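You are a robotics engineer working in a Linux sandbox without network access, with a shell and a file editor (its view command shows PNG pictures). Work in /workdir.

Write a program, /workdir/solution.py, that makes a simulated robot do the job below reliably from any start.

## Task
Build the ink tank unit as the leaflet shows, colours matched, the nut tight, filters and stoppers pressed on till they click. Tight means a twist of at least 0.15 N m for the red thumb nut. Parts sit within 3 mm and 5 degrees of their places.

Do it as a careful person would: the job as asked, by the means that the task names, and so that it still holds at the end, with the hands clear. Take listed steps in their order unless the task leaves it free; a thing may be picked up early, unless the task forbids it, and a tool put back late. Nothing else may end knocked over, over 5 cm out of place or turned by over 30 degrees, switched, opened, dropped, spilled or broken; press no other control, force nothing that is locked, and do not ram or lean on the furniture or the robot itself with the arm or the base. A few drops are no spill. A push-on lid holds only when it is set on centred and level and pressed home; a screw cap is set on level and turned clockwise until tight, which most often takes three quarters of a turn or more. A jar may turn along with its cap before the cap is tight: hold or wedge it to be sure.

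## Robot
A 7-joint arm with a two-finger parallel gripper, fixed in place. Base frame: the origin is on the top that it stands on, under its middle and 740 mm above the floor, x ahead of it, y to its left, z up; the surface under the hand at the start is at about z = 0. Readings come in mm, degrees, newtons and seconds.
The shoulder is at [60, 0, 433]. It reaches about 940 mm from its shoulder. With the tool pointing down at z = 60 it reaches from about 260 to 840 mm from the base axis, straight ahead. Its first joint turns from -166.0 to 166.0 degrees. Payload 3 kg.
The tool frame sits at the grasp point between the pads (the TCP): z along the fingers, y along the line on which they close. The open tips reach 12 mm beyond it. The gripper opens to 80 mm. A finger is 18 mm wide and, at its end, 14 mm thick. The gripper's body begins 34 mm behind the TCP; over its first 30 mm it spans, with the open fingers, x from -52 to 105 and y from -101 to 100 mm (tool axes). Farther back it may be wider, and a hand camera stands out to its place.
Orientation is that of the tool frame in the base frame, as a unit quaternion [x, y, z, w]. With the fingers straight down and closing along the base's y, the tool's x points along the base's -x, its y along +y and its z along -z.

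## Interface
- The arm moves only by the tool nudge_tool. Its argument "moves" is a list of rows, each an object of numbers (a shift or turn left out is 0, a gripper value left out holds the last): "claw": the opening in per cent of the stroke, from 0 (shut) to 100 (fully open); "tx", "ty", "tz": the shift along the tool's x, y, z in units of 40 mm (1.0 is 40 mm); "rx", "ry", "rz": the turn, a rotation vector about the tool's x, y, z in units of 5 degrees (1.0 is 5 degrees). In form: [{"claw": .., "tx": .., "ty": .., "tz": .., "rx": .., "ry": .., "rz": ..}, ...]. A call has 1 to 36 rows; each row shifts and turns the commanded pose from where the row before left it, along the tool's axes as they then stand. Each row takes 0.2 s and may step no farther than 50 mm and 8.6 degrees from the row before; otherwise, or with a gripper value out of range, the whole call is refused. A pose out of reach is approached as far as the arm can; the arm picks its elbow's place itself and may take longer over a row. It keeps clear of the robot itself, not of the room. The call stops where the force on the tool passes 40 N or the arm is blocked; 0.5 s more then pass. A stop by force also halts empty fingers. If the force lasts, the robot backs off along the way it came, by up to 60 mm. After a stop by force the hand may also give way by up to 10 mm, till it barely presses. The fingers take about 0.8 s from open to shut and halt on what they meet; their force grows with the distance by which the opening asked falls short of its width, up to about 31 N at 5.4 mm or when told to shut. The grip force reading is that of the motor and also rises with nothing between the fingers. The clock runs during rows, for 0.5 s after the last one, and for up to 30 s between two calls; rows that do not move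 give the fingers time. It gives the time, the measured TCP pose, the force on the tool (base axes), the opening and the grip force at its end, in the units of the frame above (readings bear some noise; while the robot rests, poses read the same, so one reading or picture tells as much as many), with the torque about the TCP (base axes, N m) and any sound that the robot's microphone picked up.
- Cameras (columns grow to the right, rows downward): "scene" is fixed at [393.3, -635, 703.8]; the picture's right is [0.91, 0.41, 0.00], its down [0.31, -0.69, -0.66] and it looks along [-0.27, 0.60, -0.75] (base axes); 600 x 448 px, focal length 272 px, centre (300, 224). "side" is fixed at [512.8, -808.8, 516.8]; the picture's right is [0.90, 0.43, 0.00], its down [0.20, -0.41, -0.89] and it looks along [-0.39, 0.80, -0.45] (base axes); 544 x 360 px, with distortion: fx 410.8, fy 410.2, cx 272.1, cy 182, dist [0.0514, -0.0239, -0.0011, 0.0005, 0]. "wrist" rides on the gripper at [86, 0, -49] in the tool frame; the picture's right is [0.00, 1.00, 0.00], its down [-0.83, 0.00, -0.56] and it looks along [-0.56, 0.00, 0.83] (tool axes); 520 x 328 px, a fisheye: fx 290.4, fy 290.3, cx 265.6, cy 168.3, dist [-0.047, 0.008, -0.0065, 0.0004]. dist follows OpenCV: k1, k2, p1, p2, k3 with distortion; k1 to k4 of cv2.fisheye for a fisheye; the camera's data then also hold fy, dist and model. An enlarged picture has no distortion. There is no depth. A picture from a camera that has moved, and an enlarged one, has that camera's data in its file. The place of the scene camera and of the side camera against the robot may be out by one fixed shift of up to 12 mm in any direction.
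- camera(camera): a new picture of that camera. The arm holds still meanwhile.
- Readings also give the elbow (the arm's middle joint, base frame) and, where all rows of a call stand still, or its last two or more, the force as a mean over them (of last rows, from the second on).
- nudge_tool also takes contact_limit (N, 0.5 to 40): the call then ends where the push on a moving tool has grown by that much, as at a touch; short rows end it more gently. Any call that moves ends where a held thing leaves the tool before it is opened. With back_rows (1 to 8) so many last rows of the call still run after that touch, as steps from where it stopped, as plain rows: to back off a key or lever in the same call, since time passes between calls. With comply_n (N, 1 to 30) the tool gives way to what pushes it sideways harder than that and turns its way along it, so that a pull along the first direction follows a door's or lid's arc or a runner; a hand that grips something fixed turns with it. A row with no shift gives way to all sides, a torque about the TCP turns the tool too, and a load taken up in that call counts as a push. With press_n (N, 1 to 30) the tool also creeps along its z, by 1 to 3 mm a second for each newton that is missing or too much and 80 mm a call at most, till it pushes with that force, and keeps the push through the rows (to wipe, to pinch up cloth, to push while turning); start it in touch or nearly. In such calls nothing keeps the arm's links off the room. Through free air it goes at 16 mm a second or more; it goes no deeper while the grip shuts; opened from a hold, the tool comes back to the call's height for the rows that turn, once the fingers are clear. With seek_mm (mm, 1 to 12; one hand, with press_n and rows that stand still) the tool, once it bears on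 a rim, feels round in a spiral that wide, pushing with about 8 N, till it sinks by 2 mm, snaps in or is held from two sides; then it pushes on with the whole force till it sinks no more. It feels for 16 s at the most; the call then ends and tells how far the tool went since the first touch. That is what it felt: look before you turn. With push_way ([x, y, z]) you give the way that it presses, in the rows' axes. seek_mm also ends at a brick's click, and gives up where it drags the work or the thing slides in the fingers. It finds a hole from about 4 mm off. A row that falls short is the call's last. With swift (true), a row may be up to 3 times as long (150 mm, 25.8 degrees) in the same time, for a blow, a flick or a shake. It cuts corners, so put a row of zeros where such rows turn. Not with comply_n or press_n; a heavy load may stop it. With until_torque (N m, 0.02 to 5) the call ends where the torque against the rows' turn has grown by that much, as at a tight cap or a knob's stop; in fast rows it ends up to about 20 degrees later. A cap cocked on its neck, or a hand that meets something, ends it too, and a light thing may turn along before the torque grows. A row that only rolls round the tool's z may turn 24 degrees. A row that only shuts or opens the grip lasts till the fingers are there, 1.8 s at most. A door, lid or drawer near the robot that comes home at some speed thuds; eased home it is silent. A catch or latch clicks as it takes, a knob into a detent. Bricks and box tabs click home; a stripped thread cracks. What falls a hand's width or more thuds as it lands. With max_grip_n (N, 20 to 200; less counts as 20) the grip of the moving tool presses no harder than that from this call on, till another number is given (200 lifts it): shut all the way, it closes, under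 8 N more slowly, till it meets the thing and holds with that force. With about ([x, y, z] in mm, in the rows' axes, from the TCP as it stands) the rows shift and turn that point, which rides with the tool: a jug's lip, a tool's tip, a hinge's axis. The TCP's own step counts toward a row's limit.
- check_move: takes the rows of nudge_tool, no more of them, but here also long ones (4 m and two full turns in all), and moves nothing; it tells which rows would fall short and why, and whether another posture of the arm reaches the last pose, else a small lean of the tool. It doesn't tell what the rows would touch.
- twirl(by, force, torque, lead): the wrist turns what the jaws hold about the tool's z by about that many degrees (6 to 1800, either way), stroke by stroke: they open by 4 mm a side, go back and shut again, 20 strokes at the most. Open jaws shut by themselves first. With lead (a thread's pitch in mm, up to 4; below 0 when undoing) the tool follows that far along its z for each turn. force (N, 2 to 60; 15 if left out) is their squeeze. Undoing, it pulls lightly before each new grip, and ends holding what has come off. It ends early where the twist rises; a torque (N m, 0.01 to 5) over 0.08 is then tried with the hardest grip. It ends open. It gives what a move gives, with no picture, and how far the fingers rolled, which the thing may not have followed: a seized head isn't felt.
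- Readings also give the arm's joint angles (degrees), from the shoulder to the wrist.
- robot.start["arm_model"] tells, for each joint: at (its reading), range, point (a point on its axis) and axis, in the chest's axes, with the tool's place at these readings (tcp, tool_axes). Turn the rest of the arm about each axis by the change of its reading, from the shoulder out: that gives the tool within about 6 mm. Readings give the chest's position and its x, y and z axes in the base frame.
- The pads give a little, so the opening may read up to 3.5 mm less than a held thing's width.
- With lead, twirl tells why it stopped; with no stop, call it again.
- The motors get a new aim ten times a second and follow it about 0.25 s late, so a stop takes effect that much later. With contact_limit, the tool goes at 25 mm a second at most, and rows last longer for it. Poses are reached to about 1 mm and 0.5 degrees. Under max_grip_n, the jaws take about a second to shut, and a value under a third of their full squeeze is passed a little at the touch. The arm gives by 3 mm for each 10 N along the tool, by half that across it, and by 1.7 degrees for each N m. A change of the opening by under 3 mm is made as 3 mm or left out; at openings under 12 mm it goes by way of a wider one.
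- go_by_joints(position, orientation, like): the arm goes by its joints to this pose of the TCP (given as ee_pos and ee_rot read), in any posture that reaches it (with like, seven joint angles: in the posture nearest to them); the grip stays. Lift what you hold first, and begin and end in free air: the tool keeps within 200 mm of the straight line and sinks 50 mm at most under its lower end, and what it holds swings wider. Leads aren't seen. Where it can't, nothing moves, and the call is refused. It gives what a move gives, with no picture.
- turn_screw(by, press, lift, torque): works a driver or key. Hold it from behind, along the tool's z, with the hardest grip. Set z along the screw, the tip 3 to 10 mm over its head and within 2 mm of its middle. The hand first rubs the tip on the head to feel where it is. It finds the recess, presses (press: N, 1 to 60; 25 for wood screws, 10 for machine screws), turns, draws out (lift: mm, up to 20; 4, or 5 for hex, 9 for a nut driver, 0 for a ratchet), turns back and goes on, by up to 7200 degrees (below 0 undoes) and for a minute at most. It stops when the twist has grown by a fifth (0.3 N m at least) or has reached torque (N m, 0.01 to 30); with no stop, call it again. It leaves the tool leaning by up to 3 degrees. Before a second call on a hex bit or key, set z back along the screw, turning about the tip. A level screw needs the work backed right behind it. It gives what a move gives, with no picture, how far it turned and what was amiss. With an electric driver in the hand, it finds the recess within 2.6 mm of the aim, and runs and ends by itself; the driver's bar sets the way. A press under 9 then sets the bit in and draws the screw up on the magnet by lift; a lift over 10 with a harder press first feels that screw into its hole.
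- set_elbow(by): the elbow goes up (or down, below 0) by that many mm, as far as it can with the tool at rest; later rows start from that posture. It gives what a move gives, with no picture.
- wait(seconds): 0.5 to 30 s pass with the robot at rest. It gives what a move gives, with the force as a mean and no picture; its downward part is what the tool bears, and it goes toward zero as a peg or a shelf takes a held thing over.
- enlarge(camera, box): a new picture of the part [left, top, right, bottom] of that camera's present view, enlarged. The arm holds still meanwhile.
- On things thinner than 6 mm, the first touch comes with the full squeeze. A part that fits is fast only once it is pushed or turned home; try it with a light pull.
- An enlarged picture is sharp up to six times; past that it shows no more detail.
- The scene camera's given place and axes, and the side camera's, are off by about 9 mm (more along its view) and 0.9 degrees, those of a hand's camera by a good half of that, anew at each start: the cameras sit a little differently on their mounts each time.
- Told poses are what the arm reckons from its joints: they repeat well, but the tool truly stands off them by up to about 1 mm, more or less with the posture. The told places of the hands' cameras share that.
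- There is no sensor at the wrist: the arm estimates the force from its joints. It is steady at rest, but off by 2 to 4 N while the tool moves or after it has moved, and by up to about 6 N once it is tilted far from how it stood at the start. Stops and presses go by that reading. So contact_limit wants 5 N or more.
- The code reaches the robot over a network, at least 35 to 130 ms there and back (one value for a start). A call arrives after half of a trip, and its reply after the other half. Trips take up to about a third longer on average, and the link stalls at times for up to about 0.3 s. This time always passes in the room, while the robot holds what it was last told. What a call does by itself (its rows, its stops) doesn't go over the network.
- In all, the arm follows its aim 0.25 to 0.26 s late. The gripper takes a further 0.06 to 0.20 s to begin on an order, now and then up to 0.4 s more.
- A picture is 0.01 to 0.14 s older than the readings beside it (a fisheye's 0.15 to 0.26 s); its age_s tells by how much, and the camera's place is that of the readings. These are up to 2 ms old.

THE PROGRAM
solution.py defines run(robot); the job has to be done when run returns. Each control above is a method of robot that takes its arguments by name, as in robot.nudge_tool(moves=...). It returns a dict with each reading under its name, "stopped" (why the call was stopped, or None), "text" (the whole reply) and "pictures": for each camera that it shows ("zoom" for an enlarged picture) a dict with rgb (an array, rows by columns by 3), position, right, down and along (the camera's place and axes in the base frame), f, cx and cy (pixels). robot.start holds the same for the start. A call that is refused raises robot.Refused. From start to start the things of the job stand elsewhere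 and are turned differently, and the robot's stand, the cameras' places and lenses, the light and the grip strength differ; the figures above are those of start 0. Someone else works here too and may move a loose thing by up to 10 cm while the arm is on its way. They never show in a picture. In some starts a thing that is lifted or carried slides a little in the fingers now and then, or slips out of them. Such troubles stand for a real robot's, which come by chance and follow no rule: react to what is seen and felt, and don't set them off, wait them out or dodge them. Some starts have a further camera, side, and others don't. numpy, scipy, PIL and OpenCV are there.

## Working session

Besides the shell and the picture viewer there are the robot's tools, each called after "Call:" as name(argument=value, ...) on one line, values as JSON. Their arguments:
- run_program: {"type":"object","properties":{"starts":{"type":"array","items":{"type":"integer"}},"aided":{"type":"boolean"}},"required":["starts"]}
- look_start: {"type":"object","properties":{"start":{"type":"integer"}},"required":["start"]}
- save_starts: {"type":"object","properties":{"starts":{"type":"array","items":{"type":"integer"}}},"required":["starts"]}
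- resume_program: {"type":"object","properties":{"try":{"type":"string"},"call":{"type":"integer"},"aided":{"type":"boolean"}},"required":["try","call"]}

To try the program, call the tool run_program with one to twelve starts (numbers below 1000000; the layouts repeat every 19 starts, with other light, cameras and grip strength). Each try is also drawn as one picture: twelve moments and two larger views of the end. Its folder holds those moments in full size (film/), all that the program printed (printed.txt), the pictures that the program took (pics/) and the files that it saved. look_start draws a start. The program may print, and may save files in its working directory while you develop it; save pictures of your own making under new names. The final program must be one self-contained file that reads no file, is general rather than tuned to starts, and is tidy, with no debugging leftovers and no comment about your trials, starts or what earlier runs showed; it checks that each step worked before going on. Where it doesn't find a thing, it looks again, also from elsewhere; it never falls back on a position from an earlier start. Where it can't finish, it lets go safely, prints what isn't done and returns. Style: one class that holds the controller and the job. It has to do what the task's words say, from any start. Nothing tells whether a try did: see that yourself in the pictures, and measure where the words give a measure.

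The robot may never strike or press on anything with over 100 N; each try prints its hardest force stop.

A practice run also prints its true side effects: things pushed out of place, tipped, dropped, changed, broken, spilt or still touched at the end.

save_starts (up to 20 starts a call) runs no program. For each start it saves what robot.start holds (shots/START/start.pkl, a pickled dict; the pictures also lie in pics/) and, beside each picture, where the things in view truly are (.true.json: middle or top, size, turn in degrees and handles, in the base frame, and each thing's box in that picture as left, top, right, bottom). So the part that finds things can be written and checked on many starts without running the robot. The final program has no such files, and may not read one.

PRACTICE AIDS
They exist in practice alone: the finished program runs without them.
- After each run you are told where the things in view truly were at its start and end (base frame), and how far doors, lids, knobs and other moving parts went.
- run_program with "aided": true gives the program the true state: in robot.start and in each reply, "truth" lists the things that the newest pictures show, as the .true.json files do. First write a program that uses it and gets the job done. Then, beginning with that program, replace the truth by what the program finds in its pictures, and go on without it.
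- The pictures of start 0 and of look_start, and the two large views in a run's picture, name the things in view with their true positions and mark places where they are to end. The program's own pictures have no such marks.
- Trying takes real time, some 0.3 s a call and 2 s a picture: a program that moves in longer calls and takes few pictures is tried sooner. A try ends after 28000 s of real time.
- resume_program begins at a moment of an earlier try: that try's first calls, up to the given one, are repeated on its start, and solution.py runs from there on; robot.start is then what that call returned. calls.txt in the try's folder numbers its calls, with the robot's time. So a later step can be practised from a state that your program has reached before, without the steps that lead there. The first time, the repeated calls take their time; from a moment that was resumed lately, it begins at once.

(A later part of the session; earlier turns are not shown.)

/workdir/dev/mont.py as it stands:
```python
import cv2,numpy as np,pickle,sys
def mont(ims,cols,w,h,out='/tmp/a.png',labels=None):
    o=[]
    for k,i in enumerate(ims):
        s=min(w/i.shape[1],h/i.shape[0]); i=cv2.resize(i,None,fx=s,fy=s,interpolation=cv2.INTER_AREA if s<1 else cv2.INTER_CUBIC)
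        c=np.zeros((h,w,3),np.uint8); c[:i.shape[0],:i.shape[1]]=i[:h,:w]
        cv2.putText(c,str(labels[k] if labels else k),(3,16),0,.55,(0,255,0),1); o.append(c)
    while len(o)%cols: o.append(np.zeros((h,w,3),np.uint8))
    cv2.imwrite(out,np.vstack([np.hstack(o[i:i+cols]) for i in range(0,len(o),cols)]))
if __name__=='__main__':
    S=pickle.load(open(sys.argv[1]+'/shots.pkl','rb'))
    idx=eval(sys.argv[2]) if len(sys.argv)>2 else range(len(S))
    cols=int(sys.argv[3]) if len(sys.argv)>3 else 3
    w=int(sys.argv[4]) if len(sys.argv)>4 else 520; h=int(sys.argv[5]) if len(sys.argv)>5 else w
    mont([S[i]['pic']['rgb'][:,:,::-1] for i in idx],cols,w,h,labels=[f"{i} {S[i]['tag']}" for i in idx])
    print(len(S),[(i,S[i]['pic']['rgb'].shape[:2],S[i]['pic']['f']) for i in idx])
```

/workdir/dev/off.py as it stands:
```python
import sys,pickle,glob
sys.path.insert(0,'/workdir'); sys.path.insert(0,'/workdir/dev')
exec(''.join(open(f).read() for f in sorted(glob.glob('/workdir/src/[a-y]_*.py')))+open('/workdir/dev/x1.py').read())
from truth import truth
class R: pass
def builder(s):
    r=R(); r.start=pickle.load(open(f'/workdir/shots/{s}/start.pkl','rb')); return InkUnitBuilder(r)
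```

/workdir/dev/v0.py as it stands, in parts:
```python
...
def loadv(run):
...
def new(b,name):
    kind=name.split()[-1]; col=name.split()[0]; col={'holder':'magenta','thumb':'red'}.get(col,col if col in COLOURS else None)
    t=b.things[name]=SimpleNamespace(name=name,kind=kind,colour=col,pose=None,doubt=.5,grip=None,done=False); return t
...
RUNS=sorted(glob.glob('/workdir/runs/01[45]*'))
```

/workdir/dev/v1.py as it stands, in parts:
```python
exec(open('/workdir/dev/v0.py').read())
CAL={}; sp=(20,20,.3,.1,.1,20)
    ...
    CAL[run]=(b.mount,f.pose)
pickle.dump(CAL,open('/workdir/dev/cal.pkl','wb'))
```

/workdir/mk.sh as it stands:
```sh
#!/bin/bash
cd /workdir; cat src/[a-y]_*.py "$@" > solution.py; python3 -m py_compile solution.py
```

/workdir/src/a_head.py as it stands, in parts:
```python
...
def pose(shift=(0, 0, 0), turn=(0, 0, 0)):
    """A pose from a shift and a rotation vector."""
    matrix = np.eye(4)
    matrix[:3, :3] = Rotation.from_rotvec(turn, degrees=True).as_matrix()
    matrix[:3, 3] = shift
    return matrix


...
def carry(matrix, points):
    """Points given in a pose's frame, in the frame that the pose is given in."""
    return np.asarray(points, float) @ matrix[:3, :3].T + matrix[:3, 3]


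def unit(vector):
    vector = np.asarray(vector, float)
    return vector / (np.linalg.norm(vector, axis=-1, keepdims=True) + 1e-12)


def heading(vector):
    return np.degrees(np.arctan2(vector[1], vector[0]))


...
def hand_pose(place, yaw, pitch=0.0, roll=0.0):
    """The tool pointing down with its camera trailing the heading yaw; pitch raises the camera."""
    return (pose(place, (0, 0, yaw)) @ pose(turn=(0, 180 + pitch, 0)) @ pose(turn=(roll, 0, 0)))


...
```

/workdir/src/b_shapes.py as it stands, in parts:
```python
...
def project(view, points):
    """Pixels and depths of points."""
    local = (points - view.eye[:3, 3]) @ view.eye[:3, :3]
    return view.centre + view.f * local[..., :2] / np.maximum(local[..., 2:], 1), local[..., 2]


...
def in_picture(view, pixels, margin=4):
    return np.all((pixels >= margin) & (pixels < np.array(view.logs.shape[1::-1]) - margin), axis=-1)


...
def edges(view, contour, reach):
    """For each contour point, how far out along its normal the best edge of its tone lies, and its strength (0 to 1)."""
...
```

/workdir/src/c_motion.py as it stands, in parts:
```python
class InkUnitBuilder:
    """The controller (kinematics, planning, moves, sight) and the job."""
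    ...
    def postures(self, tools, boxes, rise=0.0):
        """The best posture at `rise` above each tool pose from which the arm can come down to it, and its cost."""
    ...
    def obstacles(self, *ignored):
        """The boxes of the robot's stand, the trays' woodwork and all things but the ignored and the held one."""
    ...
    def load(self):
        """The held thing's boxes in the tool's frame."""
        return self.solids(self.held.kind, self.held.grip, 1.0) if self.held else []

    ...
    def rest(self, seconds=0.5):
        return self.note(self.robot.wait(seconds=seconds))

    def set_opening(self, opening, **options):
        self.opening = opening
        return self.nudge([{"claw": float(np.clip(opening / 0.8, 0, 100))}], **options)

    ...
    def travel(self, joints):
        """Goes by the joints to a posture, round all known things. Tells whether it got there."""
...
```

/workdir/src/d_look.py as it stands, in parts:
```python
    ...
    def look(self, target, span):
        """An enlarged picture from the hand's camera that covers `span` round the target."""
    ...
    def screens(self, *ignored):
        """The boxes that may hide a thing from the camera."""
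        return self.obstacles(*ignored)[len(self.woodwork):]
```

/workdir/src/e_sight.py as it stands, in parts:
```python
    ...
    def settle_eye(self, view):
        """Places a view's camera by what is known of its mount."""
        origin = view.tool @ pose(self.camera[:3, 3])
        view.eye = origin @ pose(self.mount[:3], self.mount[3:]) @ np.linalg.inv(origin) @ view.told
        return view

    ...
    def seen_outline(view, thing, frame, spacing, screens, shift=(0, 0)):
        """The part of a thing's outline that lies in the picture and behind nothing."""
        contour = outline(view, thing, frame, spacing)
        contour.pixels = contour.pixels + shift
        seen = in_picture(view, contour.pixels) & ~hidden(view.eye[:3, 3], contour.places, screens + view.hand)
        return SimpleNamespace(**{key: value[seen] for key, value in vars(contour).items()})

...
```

```bash
cd /workdir; cat > dev/v6.py <<'E'
exec(open('/workdir/dev/v0.py').read())
from scipy.optimize import least_squares
CAL=pickle.load(open('/workdir/dev/cal.pkl','rb'))
for run in [RUNS[i] for i in eval(sys.argv[1])]:
    b,V,T=loadv(run); h=b.holder=new(b,'holder'); b.mount,h.pose=CAL[run]; [b.settle_eye(v) for v in V]
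    obs=[]
    for i,v in enumerate(V):
        if v.tag not in ('ring','cal','survey'): continue
        f=b.fit(h,h.pose,[v],8,(20,20,5,1,1,3),slop=.1)
        if f.share>.65:
            c=b.seen_outline(v,h,f.pose,5,b.screens(h)); m,s=edges(v,c,2); ok=(s>.6)&(abs(m)<1)
            obs.append((v,carry(np.linalg.inv(f.pose),c.places[ok]),(c.pixels+m[:,None]*c.normals)[ok],c.normals[ok]))
    for mode in (0,1,2):
        def res(x,det=False):
            b.mount=x[:6]; P=pose(x[6:9],x[9:12]*(0,0,1))@h.pose; P[:2,3]=h.pose[:2,3]+x[6:8]; o=[]
            for v,L,u,n in obs:
                b.settle_eye(v); q=project(v,carry(P,L))[0]; q=v.centre+(q-v.centre)*(1+x[12]/100*(mode>0))+x[13:15]*(mode>1)
                o.append(((q-u)*n).sum(1))
            return o if det else np.r_[np.concatenate(o),x*.01]
        r=least_squares(res,np.r_[CAL[run][0],np.zeros(9)],loss='soft_l1'); print(run[-3:],mode,r.x[:9],r.x[12:],np.array([np.sqrt(np.mean(o**2)) for o in res(r.x,True)]))
E
python3 dev/v6.py [0,8,4]; python3 - <<'E'
import pickle
V,TR,st=pickle.load(open('/workdir/runs/015_start22/views.pkl','rb')); print(TR['cyan air filter'],[t for t in st['truth'] if t['name']=='cyan air filter'])
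E
```

```text
rt0 0 [-3.49 -2.03  3.25 -0.66  0.02  0.36  0.45  0.14  0.29] [0. 0. 0.] [0.59 0.53 0.46 0.48 0.44 0.85 0.41 0.37 0.4  0.56 0.41 0.38]
rt0 1 [-3.71 -2.02  3.82 -0.66 -0.01  0.36  0.46  0.14  0.31] [-0.21  0.    0.  ] [0.59 0.54 0.46 0.48 0.42 0.86 0.43 0.39 0.34 0.47 0.44 0.39]
rt0 2 [-3.45 -2.01  3.78 -0.71 -0.19  0.36  0.37  0.07 -0.09] [-0.08  0.5   1.52] [0.49 0.5  0.44 0.41 0.39 0.87 0.38 0.35 0.36 0.48 0.41 0.4 ]
t27 0 [ 1.15 -1.85 -3.47 -0.06  0.92  0.31  0.22  0.39 -1.23] [0. 0. 0.] [0.9  0.88 0.69 0.79 1.1  1.29 0.78 1.56 1.44 2.62 0.58 0.59]
t27 1 [-0.69 -1.65  1.26 -0.05  0.7   0.34  0.37  0.43 -0.79] [-1.72  0.    0.  ] [0.91 0.88 0.74 0.72 0.92 1.34 0.8  1.92 0.74 1.7  0.61 0.71]
t27 2 [-0.43 -1.46  0.72 -0.37  0.35  0.32  0.19  0.16 -1.23] [-1.53  2.91  3.17] [0.71 0.64 0.54 0.57 0.74 1.78 0.65 1.54 0.79 1.5  0.49 0.81]
{'name': 'cyan air filter', 'centre': [430.0, -82.0, 14.0], 'size': [17.0, 17.0, 25.0], 'yaw': -161.0, 'tilt': 90, 'foot_top_z': [4.0, 24.0]} [{'name': 'cyan air filter', 'centre': [430.0, -82.0, 14.0], 'size': [17.0, 17.0, 25.0], 'yaw': -161.0, 'tilt': 90, 'foot_top_z': [4.0, 24.0]}]Traceback (most recent call last):
  File "/workdir/dev/v6.py", line 20, in <module>
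    r=least_squares(res,np.r_[CAL[run][0],np.zeros(9)],loss='soft_l1'); print(run[-3:],mode,r.x[:9],r.x[12:],np.array([np.sqrt(np.mean(o**2)) for o in res(r.x,True)]))
    return func(*args, **kwargs)
    vector_fun = VectorFunction(
        fun_wrapped,
    ...<6 lines>...
        workers=workers
    )
    self._update_fun()
    ~~~~~~~~~~~~~~~~^^
    self.f = self.fun_wrapped(xp_copy(self.x))
             ~~~~~~~~~~~~~~~~^^^^^^^^^^^^^^^^^
    return np.atleast_1d(self.fun(x))
                         ~~~~~~~~^^^
    return self.f(x, *self.args, **self.kwargs)
           ~~~~~~^^^^^^^^^^^^^^^^^^^^^^^^^^^^^^
  File "/workdir/dev/v6.py", line 19, in res
    return o if det else np.r_[np.concatenate(o),x*.01]
                               ~~~~~~~~~~~~~~^^^
ValueError: need at least one array to concatenate
```

```bash
cd /workdir; cat > dev/e9.py <<'E'

def run(robot):
    b=InkUnitBuilder(robot); V=[]
    az0=heading(b.tool[:3,3])
    T=pose(turn=(0,0,az0))@hand_pose((380,0,390),0,14)
    q,c=b.postures(T[None],b.obstacles()); b.travel(q[0])
    T=pose(turn=(0,0,az0))@hand_pose((380,0,390),0,34)
    q,c=b.postures(T[None],b.obstacles()); b.travel(q[0])
    for op,span in ((80,150),(50,100),(20,60),(0,40)):
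        b.set_opening(op); v=b.look(carry(b.tool,(0,0,4)),span); v.gap=b.gap; v.gaps=[b.rest()['finger_gap'] for _ in range(3)]; v.tag='f%.1f'%b.gap; print(v.gap,v.gaps)
        v.rgb=np.clip(np.exp(v.logs)-12,0,255).astype(np.uint8); V.append(v)
    pickle.dump((V,{},robot.start),open('views.pkl','wb'))
E
./mk.sh dev/x1.py dev/e9.py
```

```text
(no output)
```

Call:
run_program(starts=[23,27])

```text
start 23: the program ran to its end; ended at 25 s after 26 calls; force stops 0; side effects: none; picture: runs/016_start23/film.png
truly, at the start (base frame, mm): ink tank holder middle [400.0, 266.0, 53.0], turned 0.0 degrees; cyan ink tank middle [210.0, 269.0, 48.0], turned 0.0 degrees; magenta ink tank middle [436.0, 374.0, 42.0], turned -108.0 degrees; yellow ink tank middle [210.0, 195.0, 48.0], turned 0.0 degrees; black ink tank middle [332.0, 382.0, 42.0], turned -172.0 degrees; clamp bar middle [90.0, 286.0, 19.0], turned 90.0 degrees; cyan stopper middle [746.0, 249.0, 14.0], turned 91.0 degrees; cyan air filter middle [738.0, 297.0, 15.0], turned -107.0 degrees; magenta stopper middle [603.0, 75.0, 8.0], turned 118.0 degrees; magenta air filter middle [750.0, 384.0, 15.0], turned 86.0 degrees; yellow stopper middle [684.0, 179.0, 14.0], turned -147.0 degrees; yellow air filter middle [409.0, 448.0, 9.0], turned 60.0 degrees; black stopper middle [689.0, 235.0, 14.0], turned -86.0 degrees; black air filter middle [714.0, 343.0, 15.0], turned -12.0 degrees; red thumb nut middle [638.0, 298.0, 14.0], turned 140.0 degrees; ink unit leaflet middle [400.0, 586.0, 133.0], turned 0.0 degrees
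truly, at the end (base frame, mm): ink tank holder middle [400.0, 266.0, 53.0], turned 0.0 degrees; cyan ink tank middle [210.0, 269.0, 48.0], turned 0.0 degrees; magenta ink tank middle [436.0, 374.0, 42.0], turned -108.0 degrees; yellow ink tank middle [210.0, 195.0, 48.0], turned 0.0 degrees; black ink tank middle [332.0, 382.0, 42.0], turned -172.0 degrees; clamp bar middle [90.0, 286.0, 19.0], turned 90.0 degrees; cyan stopper middle [746.0, 249.0, 14.0], turned 91.0 degrees; cyan air filter middle [738.0, 297.0, 15.0], turned -107.0 degrees; magenta stopper middle [603.0, 75.0, 8.0], turned 118.0 degrees; magenta air filter middle [750.0, 384.0, 15.0], turned 86.0 degrees; yellow stopper middle [684.0, 179.0, 14.0], turned -147.0 degrees; yellow air filter middle [409.0, 448.0, 9.0], turned 60.0 degrees; black stopper middle [689.0, 235.0, 14.0], turned -86.0 degrees; black air filter middle [714.0, 343.0, 15.0], turned -12.0 degrees; red thumb nut middle [638.0, 298.0, 14.0], turned 140.0 degrees; ink tank tray middle [110.0, 306.0, 7.0], turned 0.0 degrees
80.0 [80.0, 80.0, 80.0]
50.0 [50.0, 50.0, 50.0]
20.0 [20.0, 20.0, 20.0]
0.0 [0.0, 0.0, 0.0]

start 27: the program ran to its end; ended at 25 s after 26 calls; force stops 0; side effects: none; picture: runs/016_start27/film.png
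truly, at the start (base frame, mm): ink tank holder middle [266.0, 50.0, 53.0], turned -90.0 degrees; cyan ink tank middle [269.0, 240.0, 48.0], turned -90.0 degrees; magenta ink tank middle [411.0, -32.0, 42.0], turned -129.0 degrees; yellow ink tank middle [195.0, 240.0, 48.0], turned -90.0 degrees; black ink tank middle [397.0, 101.0, 42.0], turned 127.0 degrees; clamp bar middle [286.0, 360.0, 19.0], turned 0.0 degrees; cyan stopper middle [241.0, -250.0, 14.0], turned 42.0 degrees; cyan air filter middle [298.0, -218.0, 14.0], turned -81.0 degrees; magenta stopper middle [79.0, -407.0, 8.0], turned 91.0 degrees; magenta air filter middle [363.0, -355.0, 15.0], turned 53.0 degrees; yellow stopper middle [139.0, -215.0, 8.0], turned -103.0 degrees; yellow air filter middle [362.0, 29.0, 9.0], turned -18.0 degrees; black stopper middle [15.0, -313.0, 8.0], turned -53.0 degrees; black air filter middle [399.0, -232.0, 15.0], turned -54.0 degrees; red thumb nut middle [320.0, -307.0, 14.0], turned -122.0 degrees; ink fittings tray middle [306.0, -240.0, 8.0], turned -90.0 degrees
truly, at the end (base frame, mm): ink tank holder middle [266.0, 50.0, 53.0], turned -90.0 degrees; cyan ink tank middle [269.0, 240.0, 48.0], turned -90.0 degrees; magenta ink tank middle [411.0, -32.0, 42.0], turned -129.0 degrees; yellow ink tank middle [195.0, 240.0, 48.0], turned -90.0 degrees; black ink tank middle [397.0, 101.0, 42.0], turned 127.0 degrees; clamp bar middle [286.0, 360.0, 19.0], turned 0.0 degrees; cyan stopper middle [241.0, -250.0, 14.0], turned 42.0 degrees; cyan air filter middle [298.0, -218.0, 14.0], turned -81.0 degrees; magenta stopper middle [79.0, -407.0, 8.0], turned 91.0 degrees; magenta air filter middle [363.0, -355.0, 15.0], turned 53.0 degrees; yellow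 stopper middle [139.0, -215.0, 8.0], turned -103.0 degrees; yellow air filter middle [362.0, 29.0, 9.0], turned -18.0 degrees; black stopper middle [15.0, -313.0, 8.0], turned -53.0 degrees; black air filter middle [399.0, -232.0, 15.0], turned -54.0 degrees; red thumb nut middle [320.0, -307.0, 14.0], turned -122.0 degrees; ink fittings tray middle [306.0, -240.0, 8.0], turned -90.0 degrees
80.0 [80.0, 80.0, 80.0]
50.0 [50.0, 50.0, 50.0]
20.0 [20.0, 20.0, 20.0]
0.0 [0.0, 0.0, 0.0]
```

```bash
cd /workdir; cat > /tmp/m.py <<'E'
import sys,pickle,numpy as np
sys.path.insert(0,'/workdir/dev')
from mont import mont
V=[v for r in sys.argv[1:] for v in pickle.load(open(r+'/views.pkl','rb'))[0]]
mont([(255*(v.rgb/255.)**.6).astype(np.uint8)[:,:,::-1] for v in V],4,480,480,labels=[f"{v.tag} f{v.f:.0f}" for v in V])
E
python3 /tmp/m.py runs/016*
```

```text
(no output)
```

View /tmp/a.png

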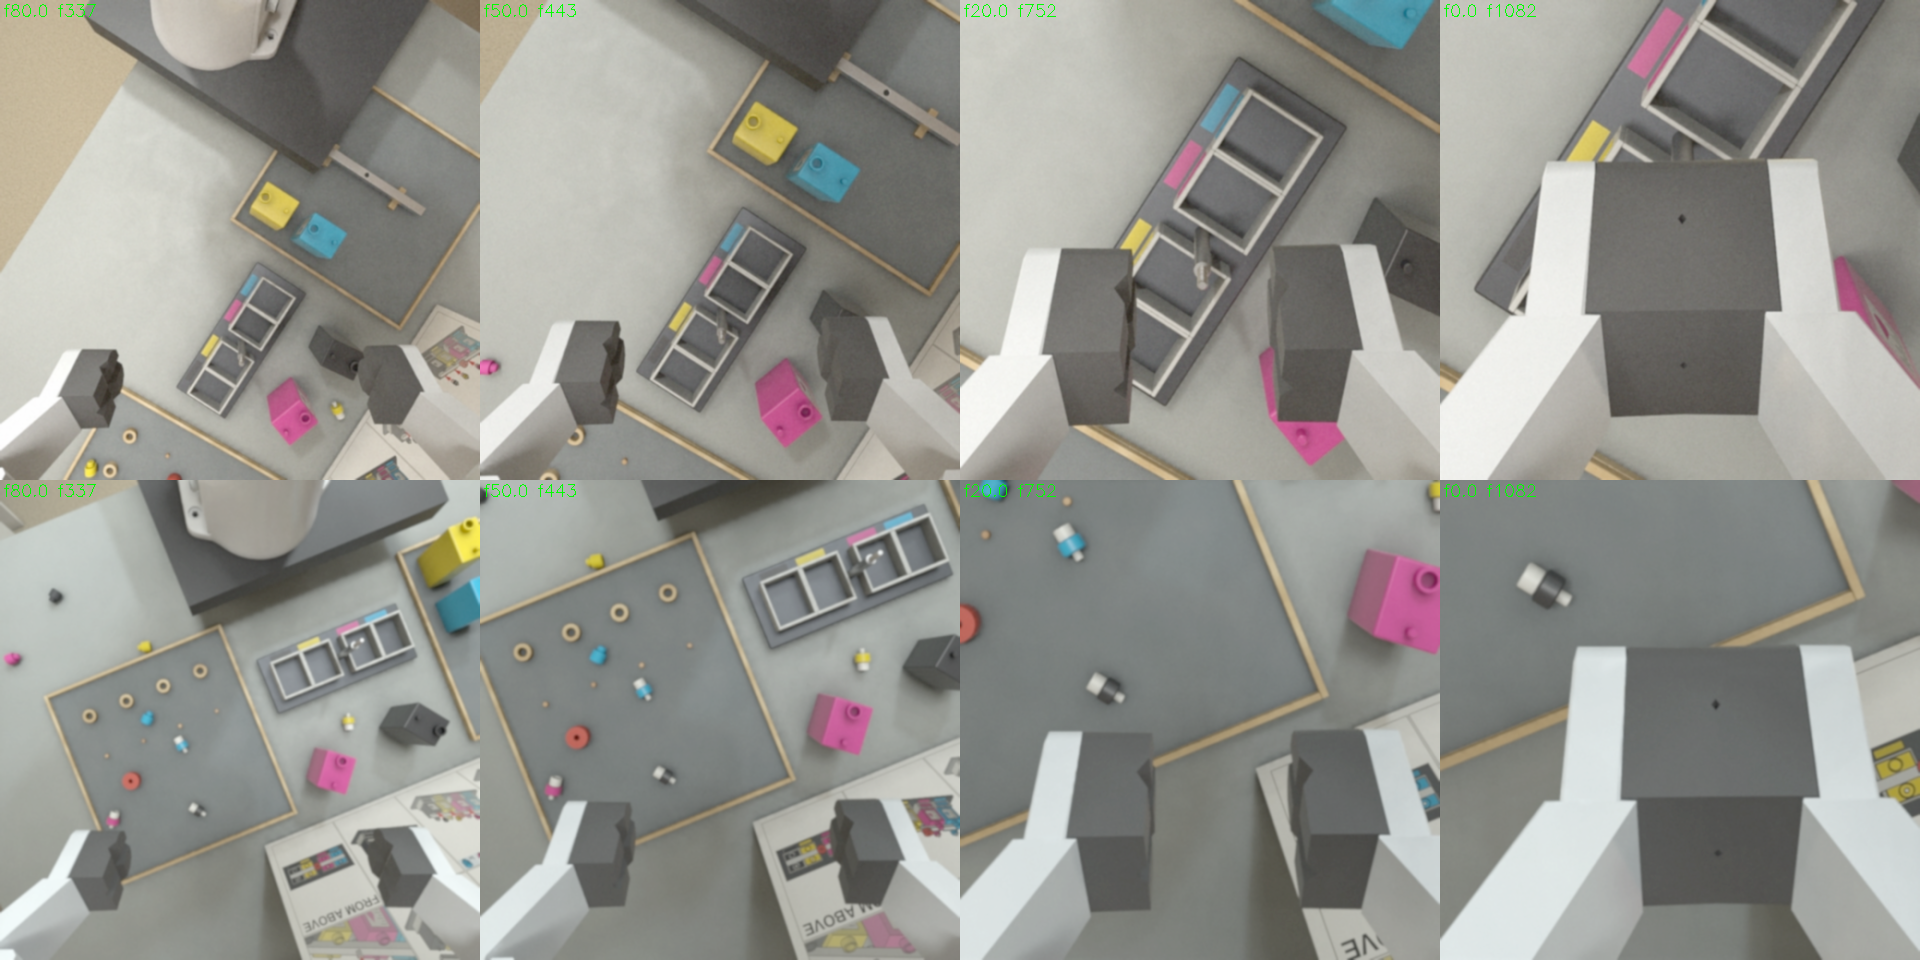

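```bash
cd /workdir; cat > dev/v7.py <<'E'
exec(open('/workdir/dev/v0.py').read())
from scipy.optimize import least_squares
CAL=pickle.load(open('/workdir/dev/cal.pkl','rb'))
def model(p,g):
    x0,y1,y1t,y2,y2t,y3,z0,z1,x1=p; L=[]
    def sg(a,c,n,tone):
        t=np.linspace(.15,.85,10)[:,None]; L.append((np.array(a)+t*(np.array(c)-a),np.tile(n,(10,1)),[tone]*10))
    for s in (1,-1):
        sg((x0,s*(g+y1),z0),(x0,s*(g+y1t),z1),(0,s,0),'black'); sg((x0,s*(g+y2),z0),(x0,s*(g+y2t),z1),(0,s,0),'white')
        sg((x0,s*(g+1),z1),(x0,s*(g+y1),z1),(0,0,1),'black'); sg((x0,s*(g+y1),z1),(x0,s*(g+y2t),z1),(0,0,1),'white')
        sg((x0,s*(g+y3),z0),(x1,s*(g+y3),z0),(0,s,0),'black'); sg((x1,s*(g+1),z0),(x1,s*(g+y3),z0),(-1,0,0),'black')
        sg((x0,s*(g+1),z0),(x0,s*(g+y3),z0),(0,0,-1),'white')
    return [np.concatenate([l[i] for l in L]) for i in range(3)]
data=[]
for run in RUNS:
    b,V,T=loadv(run); vs=[v for v in V if v.tag=='ring'][:2]
    for v in vs: v.gap=80
    if run[-2:] in('23','27'): vs+=[v for v in loadv('/workdir/runs/016_start'+run[-2:])[1]]
    data.append((b,vs,CAL[run][0]))
p=np.array([8.7,8.2,8.2,13.6,12.6,7,-4.7,12,-8.7]); M=np.array([d[2] for d in data])
for reach in (2,1.5,1,.7,.5,.4):
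    obs=[]
    for k,(b,vs,m0) in enumerate(data):
        b.mount=M[k]
        for v in vs:
            b.settle_eye(v); P,N,t=model(p,v.gap/2); u=project(v,carry(v.tool,P))[0]; Pw=P.reshape(-1,10,3); d=u.reshape(-1,10,2); d=unit(d[:,-1]-d[:,0]).repeat(10,0); n=d[:,::-1]*(1,-1)
            n*=np.sign(((project(v,carry(v.tool,P+.1*N))[0]-u)*n).sum(1))[:,None]
            m,s=edges(v,SimpleNamespace(pixels=u,normals=n,tones=t),max(2,reach*v.f/100)); ok=(s>.7)&in_picture(v,u); obs.append((k,v,ok,u+m[:,None]*n,n))
    def res(x,det=False):
        o=[];MM=x[9:].reshape(-1,6)
        for k,v,ok,u,n in obs:
            b=data[k][0]; b.mount=MM[k]; b.settle_eye(v); o.append(((project(v,carry(v.tool,model(x[:9],v.gap/2)[0]))[0]-u)*n).sum(1)[ok])
        if det: return o
        return np.r_[np.concatenate(o),((MM-[d[2] for d in data])/np.repeat((1,.15),3)).ravel()*.7,(x[0]+x[8])*0]
    r=least_squares(res,np.r_[p,M.ravel()],loss='soft_l1',f_scale=.5,max_nfev=6); p=r.x[:9]; M=r.x[9:].reshape(-1,6); print(p,np.median(np.abs(r.fun)))
print(M-[d[2] for d in data])
E
python3 dev/v7.py
```

```text
[ 8.87  8.41  8.39 13.78 12.8   7.25 -4.86 11.51 -8.68] 2.4593438062046937
[ 9.3   8.91  8.77 14.03 13.14  7.91 -4.86 10.26 -8.24] 0.6840291359451699
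[ 9.31  8.82  8.7  13.75 13.46  7.83 -5.01  9.97 -8.01] 0.4261586777512467
[ 9.37  8.72  8.64 13.57 13.42  7.77 -5.08  9.88 -7.92] 0.3978683121605958
[ 9.72  8.5   8.42 13.31 13.2   7.59 -5.82  9.05 -7.51] 0.37865930874014975
[ 9.86  8.39  8.39 13.25 13.17  7.5  -5.81  9.06 -7.28] 0.36759994571306387
[[ 0.03 -0.11  0.15 -0.04  0.05 -0.01]
 [-0.33 -0.34  0.26  0.07  0.1  -0.03]
 [ 0.2   0.22  0.73 -0.11 -0.07  0.01]
 [-0.16  0.04  0.04  0.03  0.03  0.13]
 [ 1.89 -0.88 -2.18  0.01  0.13 -0.1 ]
 [-0.48 -0.11  0.02 -0.22  0.11 -0.04]
 [-0.12  0.03  0.05 -0.06  0.01  0.04]
 [ 0.03 -0.02 -0.09 -0.05 -0.01  0.04]
 [-0.2  -0.7  -1.54 -0.01  0.22 -0.32]
 [ 0.35 -0.77  0.15  0.13 -0.05 -0.22]
 [-0.07  1.07  0.28  0.06 -0.02  0.48]]
```

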